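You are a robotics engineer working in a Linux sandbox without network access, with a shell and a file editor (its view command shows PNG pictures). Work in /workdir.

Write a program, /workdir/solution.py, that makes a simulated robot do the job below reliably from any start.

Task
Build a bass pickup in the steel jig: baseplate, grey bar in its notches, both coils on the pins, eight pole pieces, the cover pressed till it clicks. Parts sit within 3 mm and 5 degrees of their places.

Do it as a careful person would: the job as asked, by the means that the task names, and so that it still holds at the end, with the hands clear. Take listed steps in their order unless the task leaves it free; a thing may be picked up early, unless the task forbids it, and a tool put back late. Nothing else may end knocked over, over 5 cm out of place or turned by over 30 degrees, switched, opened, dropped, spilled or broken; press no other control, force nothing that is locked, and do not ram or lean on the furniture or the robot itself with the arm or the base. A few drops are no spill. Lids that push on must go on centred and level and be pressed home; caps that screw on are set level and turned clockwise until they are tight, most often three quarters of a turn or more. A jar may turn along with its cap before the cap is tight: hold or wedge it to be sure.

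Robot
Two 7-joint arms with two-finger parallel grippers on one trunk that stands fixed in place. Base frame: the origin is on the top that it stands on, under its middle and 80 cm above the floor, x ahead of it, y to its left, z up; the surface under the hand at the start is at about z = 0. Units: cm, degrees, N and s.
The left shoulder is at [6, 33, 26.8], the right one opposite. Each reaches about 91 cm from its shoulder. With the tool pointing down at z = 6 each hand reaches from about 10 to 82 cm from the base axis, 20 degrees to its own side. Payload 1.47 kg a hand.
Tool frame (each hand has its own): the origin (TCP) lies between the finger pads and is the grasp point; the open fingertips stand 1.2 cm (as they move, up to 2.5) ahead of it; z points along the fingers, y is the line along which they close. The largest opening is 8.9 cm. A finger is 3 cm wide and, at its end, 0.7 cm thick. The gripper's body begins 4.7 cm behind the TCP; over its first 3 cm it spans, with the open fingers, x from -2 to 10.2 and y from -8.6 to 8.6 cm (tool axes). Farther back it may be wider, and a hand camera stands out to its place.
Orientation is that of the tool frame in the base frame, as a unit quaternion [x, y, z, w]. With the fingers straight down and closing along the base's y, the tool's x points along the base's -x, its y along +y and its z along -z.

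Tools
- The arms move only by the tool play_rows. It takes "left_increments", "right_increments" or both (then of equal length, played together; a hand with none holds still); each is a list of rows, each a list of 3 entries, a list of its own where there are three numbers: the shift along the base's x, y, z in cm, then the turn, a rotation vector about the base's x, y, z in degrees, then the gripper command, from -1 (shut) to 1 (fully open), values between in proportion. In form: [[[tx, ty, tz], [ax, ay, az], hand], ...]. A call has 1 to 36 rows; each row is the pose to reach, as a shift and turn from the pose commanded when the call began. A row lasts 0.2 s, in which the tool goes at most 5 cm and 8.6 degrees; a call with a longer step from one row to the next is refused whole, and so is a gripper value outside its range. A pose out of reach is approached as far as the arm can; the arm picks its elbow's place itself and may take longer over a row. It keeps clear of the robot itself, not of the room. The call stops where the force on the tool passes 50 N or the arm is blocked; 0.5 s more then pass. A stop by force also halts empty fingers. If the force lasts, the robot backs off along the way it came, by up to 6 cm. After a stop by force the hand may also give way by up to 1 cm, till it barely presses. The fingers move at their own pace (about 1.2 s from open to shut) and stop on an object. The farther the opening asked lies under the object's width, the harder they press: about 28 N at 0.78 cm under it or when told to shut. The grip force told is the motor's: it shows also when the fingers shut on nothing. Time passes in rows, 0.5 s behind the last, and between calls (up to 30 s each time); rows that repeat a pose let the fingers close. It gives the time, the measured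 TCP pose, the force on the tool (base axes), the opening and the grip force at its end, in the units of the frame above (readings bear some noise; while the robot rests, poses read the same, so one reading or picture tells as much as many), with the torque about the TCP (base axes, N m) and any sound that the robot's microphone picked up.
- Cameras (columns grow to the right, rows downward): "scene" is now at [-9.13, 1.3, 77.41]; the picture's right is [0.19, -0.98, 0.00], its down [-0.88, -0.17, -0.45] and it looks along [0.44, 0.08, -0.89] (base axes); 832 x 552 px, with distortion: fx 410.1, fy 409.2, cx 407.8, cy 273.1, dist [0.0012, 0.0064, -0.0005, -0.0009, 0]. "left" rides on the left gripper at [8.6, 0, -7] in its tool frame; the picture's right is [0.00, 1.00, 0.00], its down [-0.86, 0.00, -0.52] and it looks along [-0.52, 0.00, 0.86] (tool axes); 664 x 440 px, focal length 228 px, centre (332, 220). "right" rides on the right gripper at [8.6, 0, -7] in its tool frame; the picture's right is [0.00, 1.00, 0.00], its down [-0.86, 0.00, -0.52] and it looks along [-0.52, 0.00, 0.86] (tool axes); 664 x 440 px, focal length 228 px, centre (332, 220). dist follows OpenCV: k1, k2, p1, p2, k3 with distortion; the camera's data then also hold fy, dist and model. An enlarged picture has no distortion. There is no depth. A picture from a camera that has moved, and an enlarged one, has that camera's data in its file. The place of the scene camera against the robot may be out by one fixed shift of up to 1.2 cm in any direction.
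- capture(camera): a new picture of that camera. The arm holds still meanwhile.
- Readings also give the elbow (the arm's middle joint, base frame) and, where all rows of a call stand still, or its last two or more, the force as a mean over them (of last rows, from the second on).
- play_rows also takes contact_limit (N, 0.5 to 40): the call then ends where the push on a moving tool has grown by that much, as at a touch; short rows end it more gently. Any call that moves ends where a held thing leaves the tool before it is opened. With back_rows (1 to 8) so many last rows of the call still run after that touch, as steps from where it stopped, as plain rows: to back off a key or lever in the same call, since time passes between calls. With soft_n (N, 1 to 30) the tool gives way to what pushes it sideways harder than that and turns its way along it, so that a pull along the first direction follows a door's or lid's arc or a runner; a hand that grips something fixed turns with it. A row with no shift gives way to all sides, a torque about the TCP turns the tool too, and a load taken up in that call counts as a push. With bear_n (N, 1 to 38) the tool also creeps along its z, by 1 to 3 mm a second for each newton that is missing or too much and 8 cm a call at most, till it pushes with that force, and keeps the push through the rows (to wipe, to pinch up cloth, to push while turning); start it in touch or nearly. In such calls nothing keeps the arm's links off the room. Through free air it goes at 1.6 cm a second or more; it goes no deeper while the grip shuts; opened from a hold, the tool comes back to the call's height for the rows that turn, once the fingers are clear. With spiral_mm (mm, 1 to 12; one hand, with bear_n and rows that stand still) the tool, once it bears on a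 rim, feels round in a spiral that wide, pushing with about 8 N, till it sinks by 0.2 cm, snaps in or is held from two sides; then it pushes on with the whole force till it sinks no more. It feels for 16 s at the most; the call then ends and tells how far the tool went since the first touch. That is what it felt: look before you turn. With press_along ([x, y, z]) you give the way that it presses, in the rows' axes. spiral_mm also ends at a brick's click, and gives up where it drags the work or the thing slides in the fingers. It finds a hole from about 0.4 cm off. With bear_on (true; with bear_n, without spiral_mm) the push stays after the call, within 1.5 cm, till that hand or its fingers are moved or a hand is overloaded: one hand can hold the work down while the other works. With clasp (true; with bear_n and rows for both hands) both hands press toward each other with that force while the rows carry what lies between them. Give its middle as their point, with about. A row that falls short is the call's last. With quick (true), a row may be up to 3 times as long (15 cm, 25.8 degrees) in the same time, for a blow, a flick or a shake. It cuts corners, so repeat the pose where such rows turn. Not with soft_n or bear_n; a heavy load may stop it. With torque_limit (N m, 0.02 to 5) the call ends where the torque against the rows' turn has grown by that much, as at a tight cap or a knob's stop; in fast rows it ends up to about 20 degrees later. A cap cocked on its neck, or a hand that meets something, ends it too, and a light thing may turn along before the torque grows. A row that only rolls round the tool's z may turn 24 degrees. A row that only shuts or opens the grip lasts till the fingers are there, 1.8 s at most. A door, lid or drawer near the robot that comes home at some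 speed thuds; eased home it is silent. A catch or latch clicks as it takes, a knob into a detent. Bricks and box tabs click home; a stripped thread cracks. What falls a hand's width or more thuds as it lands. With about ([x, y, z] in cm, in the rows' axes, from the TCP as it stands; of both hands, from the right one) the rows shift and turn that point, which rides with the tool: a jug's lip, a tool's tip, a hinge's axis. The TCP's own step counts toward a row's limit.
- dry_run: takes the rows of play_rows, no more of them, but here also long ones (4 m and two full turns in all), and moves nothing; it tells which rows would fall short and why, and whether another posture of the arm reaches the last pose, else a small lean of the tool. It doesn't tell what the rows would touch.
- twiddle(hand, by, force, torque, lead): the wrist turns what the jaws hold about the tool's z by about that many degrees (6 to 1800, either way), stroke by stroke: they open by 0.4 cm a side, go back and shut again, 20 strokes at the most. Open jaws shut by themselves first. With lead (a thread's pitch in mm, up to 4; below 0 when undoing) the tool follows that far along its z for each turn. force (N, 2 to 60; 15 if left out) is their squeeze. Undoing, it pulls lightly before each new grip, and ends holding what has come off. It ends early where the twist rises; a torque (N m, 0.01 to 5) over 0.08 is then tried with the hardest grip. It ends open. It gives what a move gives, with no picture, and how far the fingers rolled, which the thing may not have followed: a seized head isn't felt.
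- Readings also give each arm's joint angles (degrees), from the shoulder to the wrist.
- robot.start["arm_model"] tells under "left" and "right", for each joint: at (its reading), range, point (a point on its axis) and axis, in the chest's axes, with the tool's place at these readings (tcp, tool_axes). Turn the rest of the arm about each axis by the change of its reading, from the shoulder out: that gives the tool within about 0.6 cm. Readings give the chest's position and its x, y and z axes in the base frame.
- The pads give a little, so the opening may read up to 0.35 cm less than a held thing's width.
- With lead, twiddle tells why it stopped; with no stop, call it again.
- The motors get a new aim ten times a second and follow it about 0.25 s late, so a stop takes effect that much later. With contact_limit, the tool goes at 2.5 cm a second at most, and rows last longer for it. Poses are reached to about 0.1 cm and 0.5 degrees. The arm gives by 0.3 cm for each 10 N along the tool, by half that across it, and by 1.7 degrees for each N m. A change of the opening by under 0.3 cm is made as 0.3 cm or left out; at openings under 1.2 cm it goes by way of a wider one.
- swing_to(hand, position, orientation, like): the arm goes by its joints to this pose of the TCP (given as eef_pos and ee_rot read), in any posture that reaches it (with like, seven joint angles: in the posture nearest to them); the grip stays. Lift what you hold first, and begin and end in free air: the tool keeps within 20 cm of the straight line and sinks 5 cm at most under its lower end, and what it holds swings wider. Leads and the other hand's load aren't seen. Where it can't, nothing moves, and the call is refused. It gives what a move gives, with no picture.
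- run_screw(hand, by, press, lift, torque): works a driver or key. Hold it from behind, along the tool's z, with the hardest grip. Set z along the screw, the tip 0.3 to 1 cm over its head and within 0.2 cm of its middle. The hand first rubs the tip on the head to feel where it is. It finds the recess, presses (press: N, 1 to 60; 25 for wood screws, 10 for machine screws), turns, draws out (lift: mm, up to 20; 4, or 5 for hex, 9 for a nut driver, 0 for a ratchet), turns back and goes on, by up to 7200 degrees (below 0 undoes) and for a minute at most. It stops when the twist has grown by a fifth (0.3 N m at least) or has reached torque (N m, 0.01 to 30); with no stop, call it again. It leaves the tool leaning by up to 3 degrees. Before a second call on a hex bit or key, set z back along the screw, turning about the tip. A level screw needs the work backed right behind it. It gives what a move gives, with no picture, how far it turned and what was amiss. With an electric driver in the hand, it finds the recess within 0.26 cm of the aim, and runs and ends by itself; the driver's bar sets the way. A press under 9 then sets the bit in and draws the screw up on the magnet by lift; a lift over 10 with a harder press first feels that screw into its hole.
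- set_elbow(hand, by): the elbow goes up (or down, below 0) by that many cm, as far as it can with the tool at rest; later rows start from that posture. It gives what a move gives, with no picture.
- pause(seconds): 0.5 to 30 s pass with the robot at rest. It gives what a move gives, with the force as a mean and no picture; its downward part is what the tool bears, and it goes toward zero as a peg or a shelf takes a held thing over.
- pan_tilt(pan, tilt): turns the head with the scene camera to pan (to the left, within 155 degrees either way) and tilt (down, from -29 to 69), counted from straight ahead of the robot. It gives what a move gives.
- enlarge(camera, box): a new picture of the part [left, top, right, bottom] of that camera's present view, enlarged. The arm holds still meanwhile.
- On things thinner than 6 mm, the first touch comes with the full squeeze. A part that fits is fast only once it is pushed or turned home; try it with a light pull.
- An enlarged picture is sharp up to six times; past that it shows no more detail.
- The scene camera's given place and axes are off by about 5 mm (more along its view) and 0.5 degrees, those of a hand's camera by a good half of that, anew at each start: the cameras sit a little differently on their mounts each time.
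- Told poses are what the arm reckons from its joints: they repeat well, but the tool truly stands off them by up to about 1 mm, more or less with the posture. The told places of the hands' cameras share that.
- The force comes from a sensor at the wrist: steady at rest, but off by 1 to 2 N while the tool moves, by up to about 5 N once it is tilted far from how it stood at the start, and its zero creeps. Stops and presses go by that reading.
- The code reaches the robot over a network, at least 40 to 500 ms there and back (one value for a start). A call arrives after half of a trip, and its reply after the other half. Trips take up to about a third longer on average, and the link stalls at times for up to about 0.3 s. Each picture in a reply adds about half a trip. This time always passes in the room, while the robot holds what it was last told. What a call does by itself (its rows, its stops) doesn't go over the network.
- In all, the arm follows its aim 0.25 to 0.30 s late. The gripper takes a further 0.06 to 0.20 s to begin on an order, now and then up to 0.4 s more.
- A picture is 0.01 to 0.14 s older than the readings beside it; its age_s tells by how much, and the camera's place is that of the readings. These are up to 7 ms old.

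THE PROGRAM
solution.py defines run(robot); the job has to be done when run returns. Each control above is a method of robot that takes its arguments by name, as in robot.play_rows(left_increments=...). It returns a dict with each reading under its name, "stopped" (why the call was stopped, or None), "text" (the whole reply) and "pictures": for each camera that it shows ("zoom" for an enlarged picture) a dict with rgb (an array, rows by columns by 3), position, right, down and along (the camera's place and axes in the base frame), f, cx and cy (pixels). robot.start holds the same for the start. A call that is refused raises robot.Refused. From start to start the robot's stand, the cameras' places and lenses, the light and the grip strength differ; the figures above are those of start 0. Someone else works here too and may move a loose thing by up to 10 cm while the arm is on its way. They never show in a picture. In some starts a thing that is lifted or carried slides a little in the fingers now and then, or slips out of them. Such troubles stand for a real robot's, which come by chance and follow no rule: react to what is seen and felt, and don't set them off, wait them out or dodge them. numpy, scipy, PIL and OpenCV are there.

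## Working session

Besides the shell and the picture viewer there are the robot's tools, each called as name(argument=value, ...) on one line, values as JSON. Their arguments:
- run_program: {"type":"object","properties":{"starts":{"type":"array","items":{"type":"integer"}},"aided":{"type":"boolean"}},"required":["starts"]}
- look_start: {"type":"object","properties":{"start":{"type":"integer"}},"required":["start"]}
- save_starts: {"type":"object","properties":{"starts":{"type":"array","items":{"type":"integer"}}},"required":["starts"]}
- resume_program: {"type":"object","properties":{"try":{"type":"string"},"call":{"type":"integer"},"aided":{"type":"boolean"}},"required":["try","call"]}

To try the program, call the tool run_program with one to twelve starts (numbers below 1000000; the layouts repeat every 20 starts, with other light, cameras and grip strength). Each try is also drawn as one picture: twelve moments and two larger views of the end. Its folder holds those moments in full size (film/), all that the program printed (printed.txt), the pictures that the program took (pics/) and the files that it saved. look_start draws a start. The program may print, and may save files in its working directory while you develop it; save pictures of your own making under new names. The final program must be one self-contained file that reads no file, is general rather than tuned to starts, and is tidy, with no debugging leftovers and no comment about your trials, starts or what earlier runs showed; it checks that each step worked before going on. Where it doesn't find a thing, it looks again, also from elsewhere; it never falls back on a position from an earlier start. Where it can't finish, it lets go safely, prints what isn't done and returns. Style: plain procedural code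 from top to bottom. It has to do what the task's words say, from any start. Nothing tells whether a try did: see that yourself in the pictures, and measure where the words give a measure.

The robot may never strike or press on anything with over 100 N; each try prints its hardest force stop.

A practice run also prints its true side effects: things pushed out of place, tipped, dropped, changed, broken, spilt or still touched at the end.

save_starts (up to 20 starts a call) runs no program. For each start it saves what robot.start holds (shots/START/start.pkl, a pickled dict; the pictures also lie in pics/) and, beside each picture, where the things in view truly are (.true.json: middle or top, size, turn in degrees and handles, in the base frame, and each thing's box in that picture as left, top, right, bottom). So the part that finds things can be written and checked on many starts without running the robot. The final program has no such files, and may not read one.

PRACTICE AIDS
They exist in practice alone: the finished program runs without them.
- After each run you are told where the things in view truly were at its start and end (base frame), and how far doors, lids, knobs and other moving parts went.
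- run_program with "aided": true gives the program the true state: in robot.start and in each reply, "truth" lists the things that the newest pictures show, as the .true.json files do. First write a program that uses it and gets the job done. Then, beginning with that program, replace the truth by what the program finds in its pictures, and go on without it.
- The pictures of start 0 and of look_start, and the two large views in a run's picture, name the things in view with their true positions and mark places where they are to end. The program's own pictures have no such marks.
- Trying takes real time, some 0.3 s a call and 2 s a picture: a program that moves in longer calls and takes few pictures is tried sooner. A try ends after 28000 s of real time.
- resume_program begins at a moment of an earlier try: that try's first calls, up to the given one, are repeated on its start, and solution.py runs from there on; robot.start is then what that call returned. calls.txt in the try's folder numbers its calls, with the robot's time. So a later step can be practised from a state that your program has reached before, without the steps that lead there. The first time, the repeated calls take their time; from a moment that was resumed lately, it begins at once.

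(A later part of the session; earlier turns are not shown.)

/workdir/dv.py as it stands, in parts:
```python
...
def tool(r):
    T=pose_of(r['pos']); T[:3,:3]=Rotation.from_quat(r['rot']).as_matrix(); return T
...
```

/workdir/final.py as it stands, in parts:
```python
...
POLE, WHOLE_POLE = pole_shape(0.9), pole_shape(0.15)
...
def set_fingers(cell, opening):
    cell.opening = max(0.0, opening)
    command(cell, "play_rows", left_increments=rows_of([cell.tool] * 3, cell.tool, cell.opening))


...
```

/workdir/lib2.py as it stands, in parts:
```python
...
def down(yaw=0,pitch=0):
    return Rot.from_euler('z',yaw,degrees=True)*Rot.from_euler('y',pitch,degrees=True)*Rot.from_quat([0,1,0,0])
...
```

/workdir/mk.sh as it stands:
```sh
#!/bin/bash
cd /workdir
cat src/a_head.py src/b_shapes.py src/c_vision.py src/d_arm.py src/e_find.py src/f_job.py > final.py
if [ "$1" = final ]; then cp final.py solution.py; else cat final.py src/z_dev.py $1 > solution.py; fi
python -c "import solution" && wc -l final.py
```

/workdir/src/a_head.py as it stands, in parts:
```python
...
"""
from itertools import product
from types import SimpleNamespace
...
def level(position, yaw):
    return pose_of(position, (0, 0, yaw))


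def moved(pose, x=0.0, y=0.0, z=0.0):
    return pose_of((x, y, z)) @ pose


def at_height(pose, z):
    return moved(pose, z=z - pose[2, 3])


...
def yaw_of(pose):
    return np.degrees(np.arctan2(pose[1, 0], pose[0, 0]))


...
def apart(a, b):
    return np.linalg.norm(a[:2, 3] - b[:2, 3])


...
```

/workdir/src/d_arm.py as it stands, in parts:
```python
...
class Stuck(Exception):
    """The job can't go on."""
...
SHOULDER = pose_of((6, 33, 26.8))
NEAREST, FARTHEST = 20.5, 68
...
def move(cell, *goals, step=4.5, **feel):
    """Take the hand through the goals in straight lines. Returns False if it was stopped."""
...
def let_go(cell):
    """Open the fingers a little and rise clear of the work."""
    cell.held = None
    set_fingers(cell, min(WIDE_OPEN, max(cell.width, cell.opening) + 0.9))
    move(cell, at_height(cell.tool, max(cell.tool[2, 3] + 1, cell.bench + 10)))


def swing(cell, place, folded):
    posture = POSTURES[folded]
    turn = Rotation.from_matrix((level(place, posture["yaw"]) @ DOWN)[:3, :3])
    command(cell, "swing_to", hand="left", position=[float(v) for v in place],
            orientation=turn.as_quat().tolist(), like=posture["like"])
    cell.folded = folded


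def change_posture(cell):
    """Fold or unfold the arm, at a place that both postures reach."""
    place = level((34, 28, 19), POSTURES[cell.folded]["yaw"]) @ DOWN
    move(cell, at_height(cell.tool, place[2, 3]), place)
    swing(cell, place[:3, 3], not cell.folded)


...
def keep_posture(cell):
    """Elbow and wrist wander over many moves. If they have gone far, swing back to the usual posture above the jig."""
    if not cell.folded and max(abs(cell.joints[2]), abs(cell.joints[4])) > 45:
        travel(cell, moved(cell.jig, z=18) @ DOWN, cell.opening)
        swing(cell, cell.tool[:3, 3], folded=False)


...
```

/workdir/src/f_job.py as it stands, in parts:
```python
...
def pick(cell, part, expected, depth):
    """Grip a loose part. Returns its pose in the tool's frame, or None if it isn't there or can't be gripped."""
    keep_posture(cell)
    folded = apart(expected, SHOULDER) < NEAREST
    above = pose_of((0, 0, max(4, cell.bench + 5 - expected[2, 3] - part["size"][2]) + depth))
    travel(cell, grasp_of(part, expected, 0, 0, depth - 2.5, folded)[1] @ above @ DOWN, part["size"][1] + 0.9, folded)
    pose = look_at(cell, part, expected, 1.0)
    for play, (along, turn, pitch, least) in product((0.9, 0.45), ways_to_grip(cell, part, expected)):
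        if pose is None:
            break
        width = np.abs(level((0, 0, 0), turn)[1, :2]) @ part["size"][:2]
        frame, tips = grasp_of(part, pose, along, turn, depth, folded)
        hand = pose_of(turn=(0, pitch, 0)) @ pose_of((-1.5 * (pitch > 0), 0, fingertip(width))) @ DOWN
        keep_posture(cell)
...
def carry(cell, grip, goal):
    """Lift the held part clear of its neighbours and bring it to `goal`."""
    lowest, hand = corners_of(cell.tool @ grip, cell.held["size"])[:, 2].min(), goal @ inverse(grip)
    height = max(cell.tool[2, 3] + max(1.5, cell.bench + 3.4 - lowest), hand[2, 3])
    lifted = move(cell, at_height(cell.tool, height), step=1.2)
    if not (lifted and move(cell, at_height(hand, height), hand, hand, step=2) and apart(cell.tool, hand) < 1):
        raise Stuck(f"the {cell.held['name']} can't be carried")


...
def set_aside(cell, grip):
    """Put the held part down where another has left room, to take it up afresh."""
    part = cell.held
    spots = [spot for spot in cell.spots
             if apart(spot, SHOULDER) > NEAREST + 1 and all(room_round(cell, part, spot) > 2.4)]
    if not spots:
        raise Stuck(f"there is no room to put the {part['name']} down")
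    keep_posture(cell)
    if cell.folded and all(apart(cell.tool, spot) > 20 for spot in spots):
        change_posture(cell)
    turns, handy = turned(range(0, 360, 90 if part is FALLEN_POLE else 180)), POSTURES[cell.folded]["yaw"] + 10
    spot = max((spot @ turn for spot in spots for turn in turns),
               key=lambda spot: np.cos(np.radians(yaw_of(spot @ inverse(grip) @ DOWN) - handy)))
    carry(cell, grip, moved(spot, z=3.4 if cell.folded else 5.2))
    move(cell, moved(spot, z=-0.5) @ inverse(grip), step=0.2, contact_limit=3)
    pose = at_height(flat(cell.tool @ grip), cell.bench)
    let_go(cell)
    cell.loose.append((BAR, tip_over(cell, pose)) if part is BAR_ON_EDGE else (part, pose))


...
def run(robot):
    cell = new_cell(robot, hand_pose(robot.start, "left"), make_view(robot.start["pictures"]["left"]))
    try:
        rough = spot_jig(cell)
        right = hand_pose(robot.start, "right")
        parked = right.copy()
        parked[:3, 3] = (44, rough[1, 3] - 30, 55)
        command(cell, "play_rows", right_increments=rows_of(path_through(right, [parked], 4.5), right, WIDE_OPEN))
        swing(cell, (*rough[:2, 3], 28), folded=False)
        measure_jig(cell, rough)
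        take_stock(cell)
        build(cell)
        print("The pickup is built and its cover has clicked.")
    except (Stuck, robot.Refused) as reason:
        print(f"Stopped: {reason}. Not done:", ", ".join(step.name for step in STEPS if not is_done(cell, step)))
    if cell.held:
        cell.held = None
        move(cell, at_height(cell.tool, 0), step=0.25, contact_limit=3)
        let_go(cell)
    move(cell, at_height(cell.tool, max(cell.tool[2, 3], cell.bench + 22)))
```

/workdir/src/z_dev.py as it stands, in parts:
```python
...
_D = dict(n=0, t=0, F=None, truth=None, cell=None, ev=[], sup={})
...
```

resume_program(try="040_start47", call=185)

```text
start 47: the program ran to its end; ended at 339 s after 10 calls; force stops 0; side effects: none; picture: runs/042_start47/film.png
truly, at the start (base frame, cm): brass baseplate middle [34.7, 21.5, 2.5], turned -90.0 degrees; grey bar middle [20.8, 21.5, 2.6], turned -90.0 degrees; copper coil middle [26.7, 21.5, 2.2], turned -90.0 degrees; copper coil middle [31.7, 11.0, 2.2], turned 0.0 degrees; pole piece middle [20.7, -14.0, 2.7], turned -90.0 degrees; pole piece middle [20.7, -18.2, 2.7], turned -90.0 degrees; pole piece middle [20.7, -22.4, 2.7], turned -90.0 degrees; pole piece middle [20.7, -26.6, 2.7], turned -90.0 degrees; pole piece middle [24.9, -14.0, 2.7], turned -90.0 degrees; pole piece middle [24.9, -18.2, 2.7], turned -90.0 degrees; pole piece middle [24.9, -22.4, 2.7], turned -90.0 degrees; pole piece middle [24.9, -26.6, 2.7], turned -90.0 degrees; black pickup cover middle [33.0, -15.0, 2.7], turned 0.0 degrees; long hex key middle [42.6, -28.6, 1.4], turned -12.0 degrees; steel pickup jig middle [28.2, -1.5, 2.7], turned -90.0 degrees; black neck bolt middle [45.0, 24.0, 4.0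], turned -98.0 degrees
truly, at the end (base frame, cm): brass baseplate middle [28.2, -1.6, 4.3], turned -90.0 degrees; copper coil middle [26.9, -1.6, 5.0], turned -90.0 degrees; copper coil middle [29.5, -1.6, 5.0], turned -90.0 degrees; pole piece middle [20.7, -14.1, 2.7], turned -90.0 degrees; pole piece middle [20.7, -18.3, 2.7], turned -90.0 degrees; pole piece middle [20.7, -22.5, 2.7], turned -90.0 degrees; pole piece middle [20.7, -26.7, 2.7], turned -90.0 degrees; pole piece middle [36.9, 17.8, 2.1], turned 86.0 degrees; pole piece middle [24.9, -18.3, 2.7], turned -90.0 degrees; pole piece middle [24.9, -22.5, 2.7], turned -90.0 degrees; pole piece middle [24.9, -26.7, 2.7], turned -90.0 degrees; black pickup cover middle [33.0, -15.1, 2.7], turned 0.0 degrees; steel pickup jig middle [28.2, -1.6, 2.7], turned -90.0 degrees; pickup assembly board middle [28.2, -1.6, 2.3], turned -90.0 degrees; cardboard sheet middle [33.8, -2.1, 0.2], turned -89.0 degrees; steel threaded insert middle [42.5, -15.1, 1.0], turned -70.0 degrees
[28.2, -1.56, 19.6] [-65.5, 15.5, 125.8, 131.7, -14.8, 58.6, -20.6] [11.9, 35.72, 55.91]
OK [28.2, -1.56, 21.6] [-65.5, 15.5, 125.8, 131.7, -14.8, 58.6, -20.6] [28.19, -1.55, 21.57] [-62.2, 19.1, 124.1, 129.5, -17.8, 62.8, -18.0] 329.0
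OK [33.2, -1.56, 21.6] None [33.17, -1.52, 21.62] [-55.3, 14.2, 111.3, 123.9, -15.0, 62.4, -26.1] 330.1
elbow -4 [-39.0, 35.3, 103.3, 122.0, -36.4, 71.5, -9.5] [21.6, 39.09, 51.4] [33.15, -1.54, 21.62]
refused [28.2, -1.56, 19.6] [30, -10, -10, 140, 0, 50, -70] it found no way there; nothing moved
elbow -4 [-33.9, 48.0, 104.5, 120.7, -47.0, 79.7, -1.6] [26.2, 40.39, 47.41] [33.14, -1.54, 21.65]
refused [28.2, -1.56, 19.6] [30, -10, -10, 140, 0, 50, -70] it found no way there; nothing moved
[-34.2, 47.8, 104.5, 120.9, -46.9, 79.3, -1.7] 4.39
OK [28.2, -1.56, 19.6] [30, -10, -10, 140, 0, 50, -70] [28.2, -1.56, 19.62] [35.4, -9.7, 21.1, 132.2, 4.1, 57.1, -35.9] 338.9
```

```bash
cd /workdir; grep -l "change_posture<set_aside" runs/*/log.txt; grep -n -B6 -A8 "change_posture<set_aside" runs/026_start0/log.txt | cut -c1-170 | head -60;  sed -n 305,385p runs/026_start0/log.txt | cut -c1-170 | grep -v PIC | head -60
```

```text
1125    . travel<overlook  (2.85 10.75 11.58 y90.2 t0.3) w 8.9 F [-0.5, -0.4, -0.4]   [73, -49, 30, 172, 27, 56, -12]
1127    . travel<overlook  (7.31 9.06 11.44 y90.2 t0.1) w 8.9 F [-0.4, 0.0, -0.6]   [65, -43, 26, 170, 22, 52, -19]
1129    . travel<overlook  (12.13 11.39 11.46 y90.1 t0.4) w 8.9 F [-0.2, -0.2, -0.2]   [59, -46, 18, 172, 17, 53, -28]
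1129   best confirm<confirm fallen pole piece 0.81 (5.21 14.25 0.03 y88.3 t0.3) d [-0.11  0.14 -0.18] [ 0.3 -0.   0.6]
1129 CONFIRM fallen pole piece weak 0.79 (5.21 14.25 0.03 y88.3 t0.0)
1129 CHOSE fallen pole piece (5.21 14.25 0.03 y88.3 t0.0)
1132    . travel<travel  (33.99 27.98 19.04 y89.7 t0.2) w 1.89 F [-0.8, -0.1, -0.5]   [34, -38, -22, 154, -15, 63, -67]
1137    . swing<travel swing_to (34.03 27.97 18.96 y-90.0 t0.2) w 1.89 F [0.2, -0.5, -0.7]   [97, -21, -72, 129, 156, -60, -52]
1139    . travel<pick  (13.76 18.38 18.96 y-91.1 t0.4) w 1.89 F [0.0, -0.6, 0.1]   [88, -29, -17, 150, 170, -59, -13]
1139   best look_at<pick fallen pole piece 0.86 (5.27 14.27 0.03 y88.4 t0.0) d [0.07 0.02 0.  ] [-0.   0.   0.2]
1140    . travel<pick  (13.77 18.37 18.95 y-91.3 t0.3) w 1.89 F [-0.4, -0.3, 0.0]   [88, -29, -17, 150, 170, -59, -13]
1144    . pick<fit_part  (12.94 18.13 17.34 y-91.3 t0.3) w 1.89 F [-0.4, -0.3, -0.7]   [123, -39, -36, 154, 155, -61, 15]
1145    . pick<fit_part  (12.94 18.12 17.35 y-91.3 t0.3) w 1.89 F [-0.3, -0.4, -0.6]   [123, -39, -36, 154, 155, -61, 15]
1145   best look_at<pick fallen pole piece 0.84 (5.26 14.23 0.03 y88.6 t0.0) d [-0.01 -0.03  0.  ] [-0.  -0.   0.2]
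1146    . travel<pick  (12.94 18.12 17.35 y-91.3 t0.3) w 1.89 F [-0.3, -0.3, -0.4]   [123, -39, -36, 154, 155, -61, 15]
1154    . pick<fit_part  (8.21 14.86 8.33 y-91.3 t0.3) w 1.89 F [0.0, -0.2, -0.2]   [135, -16, -43, 156, 162, -37, 17]
1159    . pick<fit_part  (5.89 13.41 4.04 y-91.3 t0.4) w 1.89 F [0.0, -0.2, -0.1]   [166, -2, -75, 154, 176, -26, 4]
1159   best look_at<pick fallen pole piece 0.86 (5.19 14.20 0.03 y88.4 t0.0) d [-0.07 -0.03  0.  ] [-0.  -0.  -0.3]
1161    . travel<pick  (5.12 13.02 9.16 y-89.7 t0.3) w 1.89 F [-0.6, -0.4, 0.1]   [152, -16, -50, 153, 160, -39, 29]
1165    . pick<fit_part  (5.22 13.27 4.21 y-89.4 t0.4) w 1.89 F [-0.3, -0.4, 0.2]   [162, -2, -68, 154, 176, -26, 8]
1165   best look_at<pick fallen pole piece 0.88 (5.19 14.16 0.03 y88.0 t0.0) d [-0.   -0.04  0.  ] [-0.   0.  -0.4]
1169    . travel<pick  (6.31 14.13 9.12 y0.2 t0.3) w 3.07 F [-0.3, -0.3, -0.1]   [127, -13, -32, 154, 168, -38, 106]
1174    . pick<fit_part  (6.27 14.33 3.36 y0.2 t0.2) w 3.07 F [-0.6, -0.1, -0.5]   [169, -2, -79, 156, 176, -24, 94]
1174   best look_at<pick fallen pole piece 0.96 (5.25 14.16 0.04 y88.1 t0.0) d [0.07 0.   0.  ] [0. 0. 0.]
1179    . travel<pick  (5.25 15.21 9.11 y-89.7 t0.0) w 1.89 F [-0.3, -0.1, -0.2]   [167, -31, -56, 160, 143, -46, 54]
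1184    . pick<fit_part  (5.21 15.28 2.65 y-89.7 t0.3) w 1.89 F [-0.4, -0.1, -0.5]   [176, -1, -82, 158, 176, -22, 9]
1184   best look_at<pick fallen pole piece 0.90 (5.17 14.15 0.04 y88.5 t0.0) d [-0.09 -0.01  0.  ] [-0.   0.   0.4]
1186    . set_fingers<pick  (5.21 15.31 2.66 y-89.7 t0.0) w 0.93 F [-0.4, -0.1, -0.4]   [176, -2, -82, 158, 176, -22, 9]
1188    . carry<carry  (5.25 15.27 7.59 y-89.6 t0.2) w 0.93 F [-0.3, -0.3, -0.2]   [150, -17, -47, 158, 158, -36, 33]
1189    . carry<carry  (6.39 15.56 7.59 y-89.6 t0.0) w 0.93 F [-0.4, -0.9, -0.5]   [148, -19, -48, 159, 156, -36, 32]
1190    . set_aside<fit_part  (6.48 15.58 7.58 y-89.7 t0.0) w 0.93 F [-0.5, -0.3, -0.4]   [148, -19, -48, 159, 156, -36, 32]
1191    . set_aside<fit_part  (6.48 15.58 7.58 y-89.7 t0.0) w 0.93 F [-0.4, -0.5, -0.6]   [148, -19, -48, 159, 156, -36, 32]
1192    . set_aside<fit_part  (6.48 15.58 7.58 y-89.7 t0.0) w 0.93 F [-0.4, -0.4, -0.6]   [148, -19, -48, 159, 156, -36, 32]
1194    . set_aside<fit_part  (6.48 15.58 7.58 y-89.7 t0.0) w 0.93 F [-0.7, -0.3, -0.5]   [148, -19, -48, 159, 156, -36, 32]
1195    . set_fingers<let_go  (6.48 15.58 7.57 y-89.7 t0.0) w 1.79 F [-0.6, -0.3, -0.5]   [148, -19, -48, 159, 156, -36, 32]
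1196    . let_go<set_aside  (6.50 15.64 11.60 y-89.7 t0.2) w 1.79 F [-0.1, -0.7, -0.3]   [155, -33, -48, 158, 148, -50, 45]
1196 CHOSE fallen pole piece (6.49 14.42 1.60 y88.2 t0.0)
1198    . travel<pick  (6.50 14.35 9.15 y-91.7 t0.1) w 1.79 F [-0.1, -0.5, 0.1]   [160, -26, -56, 157, 147, -43, 41]
1198   best look_at<pick fallen pole piece 0.60 (6.55 15.33 1.60 y86.1 t0.0) d [ 0.07  0.9  -0.  ] [ 0.  -0.  -2.1]
1199    . travel<pick  (6.58 15.70 9.12 y-93.2 t1.5) w 1.79 F [-0.7, -0.1, -0.2]   [155, -30, -49, 161, 145, -43, 43]
1200    . pick<fit_part  (6.58 15.71 8.99 y-93.2 t1.5) w 1.79 F [-0.6, -0.2, 0.0]   [155, -30, -49, 161, 145, -43, 43]
1200   best look_at<pick fallen pole piece 0.60 (6.57 15.51 1.60 y86.6 t0.0) d [ 0.02  0.18 -0.  ] [ 0.  -0.   0.6]
1202    . travel<pick  (6.46 14.11 9.12 y-93.2 t0.4) w 1.79 F [-0.4, -0.2, -0.1]   [163, -28, -57, 157, 145, -44, 42]
1206    . pick<fit_part  (6.47 14.11 4.15 y-93.3 t0.3) w 1.79 F [-0.4, -0.3, 0.3]   [175, -12, -77, 157, 155, -28, 28]
1206   best look_at<pick fallen pole piece 0.55 (6.57 15.66 1.60 y85.4 t0.0) d [ 0.    0.16 -0.  ] [ 0.  -0.  -1.2]
1208    . set_fingers<pick  (6.47 14.13 4.16 y-93.3 t0.2) w 0.0 F [-0.4, -0.3, 0.3]   [175, -12, -77, 157, 155, -28, 28]
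1210    . set_fingers<let_go  (6.47 14.13 4.15 y-93.3 t0.2) w 0.99 F [-0.5, -0.1, 0.3]   [175, -12, -77, 157, 155, -28, 28]
1211    . let_go<pick  (6.49 14.18 11.58 y-93.2 t0.2) w 0.99 F [-0.5, -0.3, -0.7]   [153, -27, -49, 155, 153, -47, 33]
1212    . travel<travel  (7.48 14.62 19.06 y-93.3 t0.2) w 8.13 F [-0.3, -0.4, -0.1]   [150, -38, -41, 149, 153, -65, 35]
1217    . swing<travel swing_to (34.00 28.04 18.97 y90.0 t0.2) w 8.9 F [-0.3, -0.5, 0.0]   [15, -36, -4, 155, -3, 61, -77]
1220    . travel<overlook  (4.17 10.55 19.52 y90.0 t0.1) w 8.9 F [0.0, -0.2, -0.7]   [46, -68, 39, 160, 36, 84, -32]
1221    . travel<overlook  (8.50 9.44 19.51 y90.0 t0.1) w 8.9 F [-0.5, 0.0, -0.1]   [40, -61, 37, 159, 32, 78, -38]
1223    . travel<overlook  (13.44 11.81 19.42 y90.0 t0.4) w 8.9 F [-0.3, -0.5, -0.4]   [35, -60, 30, 162, 27, 76, -46]
1223   found fallen pole piece 0.52/0.37 (6.67 14.54 -0.13 y89.3 t0.0) ok
1245    . travel<overlook  (4.36 10.49 11.62 y90.2 t0.2) w 8.9 F [0.0, -0.6, 0.3]   [47, -63, 52, 169, 48, 70, -33]
1247    . travel<overlook  (8.66 9.55 11.42 y90.0 t0.0) w 8.9 F [0.0, -0.2, -0.1]   [39, -56, 50, 168, 45, 64, -41]
1249    . travel<overlook  (13.71 11.89 11.49 y90.0 t0.0) w 8.9 F [-0.2, -0.2, -0.4]   [32, -56, 43, 170, 40, 63, -50]
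1249   best confirm<confirm fallen pole piece 0.84 (6.65 14.49 0.07 y90.1 t0.1) d [-0.03 -0.05  0.21] [ 0.1 -0.   0.8]
1249 CONFIRM fallen pole piece weak 0.73 (6.65 14.49 0.07 y90.1 t0.0)
1249 CHOSE fallen pole piece (6.65 14.49 0.07 y90.1 t0.0)
```

```bash
cd /workdir; python - <<'E'
def sub(f,a,b):
    f='src/'+f; s=open(f).read(); assert s.count(a)==1,(f,a,s.count(a)); open(f,'w').write(s.replace(a,b))
sub('d_arm.py','''def swing(cell, place, folded):''','''def set_down(cell):
    """Lower what the hand holds onto whatever is under it, and let go."""
    cell.held = None
    move(cell, at_height(cell.tool, 0), step=0.25, contact_limit=3)
    let_go(cell)


def swing(cell, place, folded):''')
sub('d_arm.py','''        swing(cell, cell.tool[:3, 3], folded=False)
''','''        with suppress(cell.robot.Refused):
            swing(cell, cell.tool[:3, 3], folded=False)
''')
sub('a_head.py','''from itertools import product''','''from contextlib import suppress
from itertools import product''')
sub('f_job.py','''    """Lift the held part clear of its neighbours and bring it to `goal`."""''','''    """Lift the held part clear of its neighbours and bring it to `goal`. If the arm falls short, it is set down."""''')
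sub('f_job.py','''        raise Stuck(f"the {cell.held['name']} can't be carried")''','''        set_down(cell)
        raise Slipped''')
sub('f_job.py','''    keep_posture(cell)
    if cell.folded and all(apart(cell.tool, spot) > 20 for spot in spots):
        change_posture(cell)
''','')
sub('f_job.py','''    carry(cell, grip, moved(spot, z=3.4 if cell.folded else 5.2))
''','''    nearby = cell.folded and apart(cell.tool, spot) < 20
    if cell.folded and not nearby:    # the straight way would pass too close to the shoulder
        carry(cell, grip, level((SHOULDER[0, 3] + NEAREST, cell.tool[1, 3], cell.bench + 5.2), yaw_of(spot)))
    carry(cell, grip, moved(spot, z=3.4 if nearby else 5.2))
''')
sub('f_job.py','''        cell.held = None
        move(cell, at_height(cell.tool, 0), step=0.25, contact_limit=3)
        let_go(cell)
''','''        set_down(cell)
''')
E
sed -n '/^def set_aside/,/^def lower_into/p' src/f_job.py; grep -h "carry<carry" runs/039_start4[24]/log.txt runs/039_start45/log.txt | grep "y-" | head -8 | cut -c1-150; grep -h -A1 "CHOSE bar" runs/039_start4[2345]/log.txt | cut -c1-120
```

```text
def set_aside(cell, grip):
    """Put the held part down where another has left room, to take it up afresh."""
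    part = cell.held
    spots = [spot for spot in cell.spots
             if apart(spot, SHOULDER) > NEAREST + 1 and all(room_round(cell, part, spot) > 2.4)]
    if not spots:
        raise Stuck(f"there is no room to put the {part['name']} down")
    turns, handy = turned(range(0, 360, 90 if part is FALLEN_POLE else 180)), POSTURES[cell.folded]["yaw"] + 10
    spot = max((spot @ turn for spot in spots for turn in turns),
               key=lambda spot: np.cos(np.radians(yaw_of(spot @ inverse(grip) @ DOWN) - handy)))
    nearby = cell.folded and apart(cell.tool, spot) < 20
    if cell.folded and not nearby:    # the straight way would pass too close to the shoulder
        carry(cell, grip, level((SHOULDER[0, 3] + NEAREST, cell.tool[1, 3], cell.bench + 5.2), yaw_of(spot)))
    carry(cell, grip, moved(spot, z=3.4 if nearby else 5.2))
    move(cell, moved(spot, z=-0.5) @ inverse(grip), step=0.2, contact_limit=3)
    pose = at_height(flat(cell.tool @ grip), cell.bench)
    let_go(cell)
    cell.loose.append((BAR, tip_over(cell, pose)) if part is BAR_ON_EDGE else (part, pose))


def lower_into(cell, step, seat, grip):
131    . carry<carry  (20.67 36.43 7.63 y-89.7 t0.3) w 1.24 F [-0.2, -0.2, -1.0]   [64, -39, -55, 167, 136, -47, -40]
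134    . carry<carry  (34.67 36.49 7.53 y-89.8 t0.1) w 1.24 F [-0.3, 0.1, -0.6]   [105, -33, -96, 139, 134, -48, -46]
644    . carry<carry  (32.94 -0.04 9.65 y-180.0 t0.3) w 5.56 F [0.0, -0.4, -0.7]   [11, 5, 40, 136, -5, 40, 55]
142    . carry<carry  (20.81 31.47 7.65 y-90.0 t0.4) w 1.25 F [0.2, 0.1, 0.0]   [72, -31, -47, 166, 145, -41, -34]
145    . carry<carry  (34.67 31.39 7.53 y-90.0 t0.5) w 1.25 F [-0.1, 0.1, 0.0]   [117, -26, -100, 138, 142, -43, -45]
207    . carry<carry  (31.57 21.01 9.37 y-179.7 t0.4) w 2.39 F [0.0, -0.1, -0.1]   [8, -25, 19, 165, 13, 39, 16]
438    . carry<carry  (31.69 7.58 9.73 y-0.3 t87.2) w 0.91 F [0.0, -0.3, 0.9]   [24, 54, -1, 87, 32, 122, -161]
112    . carry<carry  (21.14 26.11 7.60 y-89.7 t0.3) w 1.24 F [-0.1, 0.3, -0.7]   [81, -20, -45, 160, 156, -36, -32]
112 CHOSE bar (20.65 36.49 2.26 y90.1 t0.0)
114    . change_posture<travel  (33.97 27.98 18.97 y89.8 t0.3) w 2.13 F [0.0, -0.2, -0.5]   [40, -40, -28, 154, -19, 64,
--
142 CHOSE bar (34.59 36.48 1.60 y-89.8 t0.0)
144    . change_posture<travel  (34.01 27.92 18.98 y-89.8 t0.2) w 2.16 F [-0.1, 0.0, 0.1]   [102, -27, -73, 130, 151, -6
--
109 CHOSE bar (20.72 21.52 2.30 y89.9 t0.0)
112    . change_posture<travel  (34.00 28.00 18.98 y90.0 t0.1) w 2.16 F [0.1, -0.5, -0.2]   [25, -37, -14, 155, -10, 61,
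--
140 CHOSE bar (34.65 21.49 1.60 y-90.2 t0.0)
141    . change_posture<travel  (33.95 28.06 18.99 y-90.2 t0.3) w 2.16 F [-0.3, 0.0, -0.5]   [100, -27, -72, 130, 152, -
--
120 CHOSE bar (20.72 31.48 2.25 y90.0 t0.0)
123    . change_posture<travel  (33.99 28.08 19.05 y90.0 t0.3) w 2.13 F [0.0, 0.1, 0.4]   [34, -39, -22, 155, -15, 63, -
--
153 CHOSE bar (34.63 31.50 1.60 y-90.0 t0.0)
154    . change_posture<travel  (33.97 27.95 18.93 y-90.2 t0.3) w 2.16 F [-0.3, 0.0, 0.4]   [98, -22, -72, 129, 156, -60
--
95 CHOSE bar (20.54 26.42 2.11 y89.7 t0.0)
98    . change_posture<travel  (34.09 28.04 18.98 y90.2 t0.3) w 2.12 F [0.2, 0.1, -0.6]   [26, -37, -15, 154, -10, 62, -
--
121 CHOSE bar (34.59 26.31 1.62 y-90.3 t0.0)
122    . change_posture<travel  (33.99 27.95 19.03 y-90.1 t0.3) w 2.16 F [0.1, -0.2, -0.1]   [99, -24, -72, 130, 153, -6
```

```bash
cd /workdir; cat mkres.py; cat src/y_res.py | cut -c1-300; grep -n "PIC 5[01] \|PIC 4[0-4] " runs/040_start47/log.txt; grep -n "enlarge" runs/040_start47/calls.txt | sed -n 42,54p
```

```text
# usage: mkres.py run picture_n  -> src/y_res.py that restores the state saved with that picture
from dv import *
run,n=sys.argv[1],int(sys.argv[2]); extra=sys.argv[3] if len(sys.argv)>3 else ''
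r=pickle.load(open(f'{rdir(run)}/p{n:03d}.pkl','rb'))
run0=run if 'spots' in r else '020_start0'; r0=P(run0,pics(run0,'look_at')[0])
def A(x): return 'np.array(%s)'%np.round(x,6).tolist()
spots=r.get('spots') or [at_height(flat(T),r['bench']) for k in (PLATE,COIL) for p,T in r0['loose'] if p is k]+[r0['pose']]
open('src/y_res.py','w').write(f'''
_PARTS = {{p['name']: p for p in (JIG, PLATE, BAR, COIL, POLE, COVER, FALLEN_POLE, BAR_ON_EDGE)}}
def _run(robot):
    st = robot.capture(camera='left'); tool, lens = hand_pose(robot.start, "left"), make_view(st["pictures"]["left"])
    cell = new_cell(robot, tool, lens)
    cell.width = cell.opening = robot.start['left_gripper_width']; cell.mount = {A(r['mount'])}; cell.bench = {r['bench']}; cell.grey = {A(r['grey'])}
    cell.jig = {A(r['jig'])}; cell.plate = {A(r['plate'])}; cell.done = [s for s in STEPS if s.name in {r['done']}]
    cell.loose = [{', '.join('(_PARTS[%r], %s)'%(a,A(b)) for a,b in r['loose'])}]
    cell.others = [{', '.join('(_PARTS[%r], %s)'%(a,A(b)) for a,b in r['ignored'] if a=='cover')}]
    cell.spots = [{', '.join(A(b) for b in spots)}]
    {extra}
    try: build(cell); print('built', cell.clicked)
    except (Stuck, robot.Refused) as e: print('stuck', e)
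''')

_PARTS = {p['name']: p for p in (JIG, PLATE, BAR, COIL, POLE, COVER, FALLEN_POLE, BAR_ON_EDGE)}
def _run(robot):
    st = robot.capture(camera='left'); tool, lens = hand_pose(robot.start, "left"), make_view(st["pictures"]["left"])
    cell = new_cell(robot, tool, lens)
    cell.width = cell.opening = robot.start['left_gripper_width']; cell.mount = np.array([[0.999996, 0.002596, -0.001247, -0.170363], [-0.0026, 0.99999, -0.003621, -0.049581], [0.001238, 0.003625, 0.999993, -0.070922], [0.0, 0.0, 0.0, 1.0]]); cell.bench = 1.5719212056980054; cell.grey = np.array([86
    cell.jig = np.array([[-0.00113, -0.999999, 0.0, 28.167162], [0.999999, -0.00113, 0.0, 3.324121], [0.0, 0.0, 1.0, 1.571921], [0.0, 0.0, 0.0, 1.0]]); cell.plate = np.array([[-0.001296, -0.999999, 0.0, 28.16507], [0.999999, -0.001296, 0.0, 3.40094], [0.0, 0.0, 1.0, 3.45415], [0.0, 0.0, 0.0, 1.0]]);
    cell.loose = [(_PARTS['cover'], np.array([[1.0, 1.1e-05, 0.0, 33.017412], [-1.1e-05, 1.0, 0.0, -10.028679], [0.0, 0.0, 1.0, 1.571921], [0.0, 0.0, 0.0, 1.0]]))]
    cell.others = [(_PARTS['cover'], np.array([[-0.0018, -0.999998, 0.001152, 34.928918], [0.999997, -0.001802, -0.001424, -20.059928], [0.001426, 0.00115, 0.999998, 1.9156], [0.0, 0.0, 0.0, 1.0]]))]
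    cell.spots = [np.array([[-0.000223, -1.0, 0.0, 34.703274], [1.0, -0.000223, 0.0, 26.508112], [0.0, 0.0, 1.0, 1.571921], [0.0, 0.0, 0.0, 1.0]]), np.array([[0.000841, -1.0, 0.0, 26.683588], [1.0, 0.000841, 0.0, 26.516521], [0.0, 0.0, 1.0, 1.571921], [0.0, 0.0, 0.0, 1.0]]), np.array([[1.0, 0.000163
    inspect(cell, POLE_STEPS[::-1])
    try: build(cell); print('built', cell.clicked)
    except (Stuck, robot.Refused) as e: print('stuck', e)
182:231 PIC 40 inspect<inspect
188:234 PIC 41 look_at<pick
192:240 PIC 42 look_at<pick
201:248 PIC 43 inspect<inspect
203:250 PIC 44 inspect<inspect
226:266 PIC 50 overlook<confirm
232:270 PIC 51 look_at<pick
130:130 234.2 s enlarge
133:133 239.6 s enlarge
140:140 248.2 s enlarge
142:142 249.7 s enlarge
144:144 252.3 s enlarge
146:146 253.9 s enlarge
148:148 255.4 s enlarge
150:150 261.8 s enlarge
152:152 264.1 s enlarge
154:154 265.6 s enlarge
156:156 270.6 s enlarge
160:160 276.6 s enlarge
164:164 282.8 s enlarge
```

```bash
cd /workdir; cat > src/y_near.py <<'E'
# dev: leave a pole close to the shoulder
_put_in = put_in
def put_in(cell, step, grip):
    if cell.held is POLE and not _D.get('neared'):
        _D['neared'] = 1; _D['ev'].append('NEAR')
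        carry(cell, grip, level((9.5, 12.3, 7), 90))
        move(cell, moved(cell.tool, z=-8), step=0.25, contact_limit=3)
        cell.held = None; set_fingers(cell, 1.9)
        move(cell, moved(cell.tool, z=0.5)); move(cell, moved(cell.tool, x=-2.0, y=0.6), step=0.15)
        raise Slipped
    return _put_in(cell, step, grip)
E
python mkres.py 040_start47 50 "cell.loose.append((FALLEN_POLE, level((24.15,-11.27,1.61),-3.2))); globals()['NEAREST']=22.0"; ./mk.sh "src/y_near.py src/y_res.py"
```

```text
1111 final.py
```

resume_program(try="040_start47", call=154)

```text
start 47: the program ran to its end; ended at 886 s after 341 calls; force stops 0; side effects: none; picture: runs/043_start47/film.png
truly, at the start (base frame, cm): brass baseplate middle [34.7, 21.5, 2.5], turned -90.0 degrees; grey bar middle [20.8, 21.5, 2.6], turned -90.0 degrees; copper coil middle [26.7, 21.5, 2.2], turned -90.0 degrees; copper coil middle [31.7, 11.0, 2.2], turned 0.0 degrees; pole piece middle [20.7, -14.0, 2.7], turned -90.0 degrees; pole piece middle [20.7, -18.2, 2.7], turned -90.0 degrees; pole piece middle [20.7, -22.4, 2.7], turned -90.0 degrees; pole piece middle [20.7, -26.6, 2.7], turned -90.0 degrees; pole piece middle [24.9, -14.0, 2.7], turned -90.0 degrees; pole piece middle [24.9, -18.2, 2.7], turned -90.0 degrees; pole piece middle [24.9, -22.4, 2.7], turned -90.0 degrees; pole piece middle [24.9, -26.6, 2.7], turned -90.0 degrees; black pickup cover middle [33.0, -15.0, 2.7], turned 0.0 degrees; long hex key middle [42.6, -28.6, 1.4], turned -12.0 degrees; steel pickup jig middle [28.2, -1.5, 2.7], turned -90.0 degrees; black neck bolt middle [45.0, 24.0, 4.0], turned -98.0 degrees
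truly, at the end (base frame, cm): brass baseplate middle [28.3, -1.6, 4.3], turned -90.0 degrees; copper coil middle [27.0, -1.7, 5.0], turned -90.0 degrees; copper coil middle [29.5, -1.6, 5.0], turned -90.0 degrees; pole piece middle [29.5, -4.5, 4.9], turned 67.0 degrees; pole piece middle [29.5, -2.6, 4.9], turned -89.0 degrees; pole piece middle [29.5, -0.7, 4.9], turned -74.0 degrees; pole piece middle [27.0, 1.2, 4.9], turned -89.0 degrees; pole piece middle [27.0, -0.7, 4.9], turned -54.0 degrees; pole piece middle [27.0, -4.5, 4.9], turned -90.0 degrees; pole piece middle [27.0, -2.6, 4.9], turned -88.0 degrees; pole piece middle [29.6, 1.2, 4.9], turned -89.0 degrees; black pickup cover middle [28.3, -1.6, 4.9], turned -90.0 degrees; steel pickup jig middle [28.3, -1.7, 2.7], turned -90.0 degrees; pickup assembly board middle [28.3, -1.7, 2.3], turned -90.0 degrees; cardboard sheet middle [33.8, -2.1, 0.2], turned -89.0 degrees; brass threaded insert middle [45.5, -6.6, 1.0], turned -70.0 degrees
truly, parts that move: left bench drawer slides from 0 (shut) to 340 (open) mm: 0 at the start, 0 to 0 on the way, 0 at the end; right bench drawer slides from 0 (shut) to 340 (open) mm: 0 at the start, 0 to 0 on the way, 0 at the end
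built True
t 886.1 real 1246 pics 96 NEAR lost:pole piece@377 slip@444 lost:pole piece@448 lost:pole piece@546 slip@702 lost:pole piece@706 pole7:spiral
```

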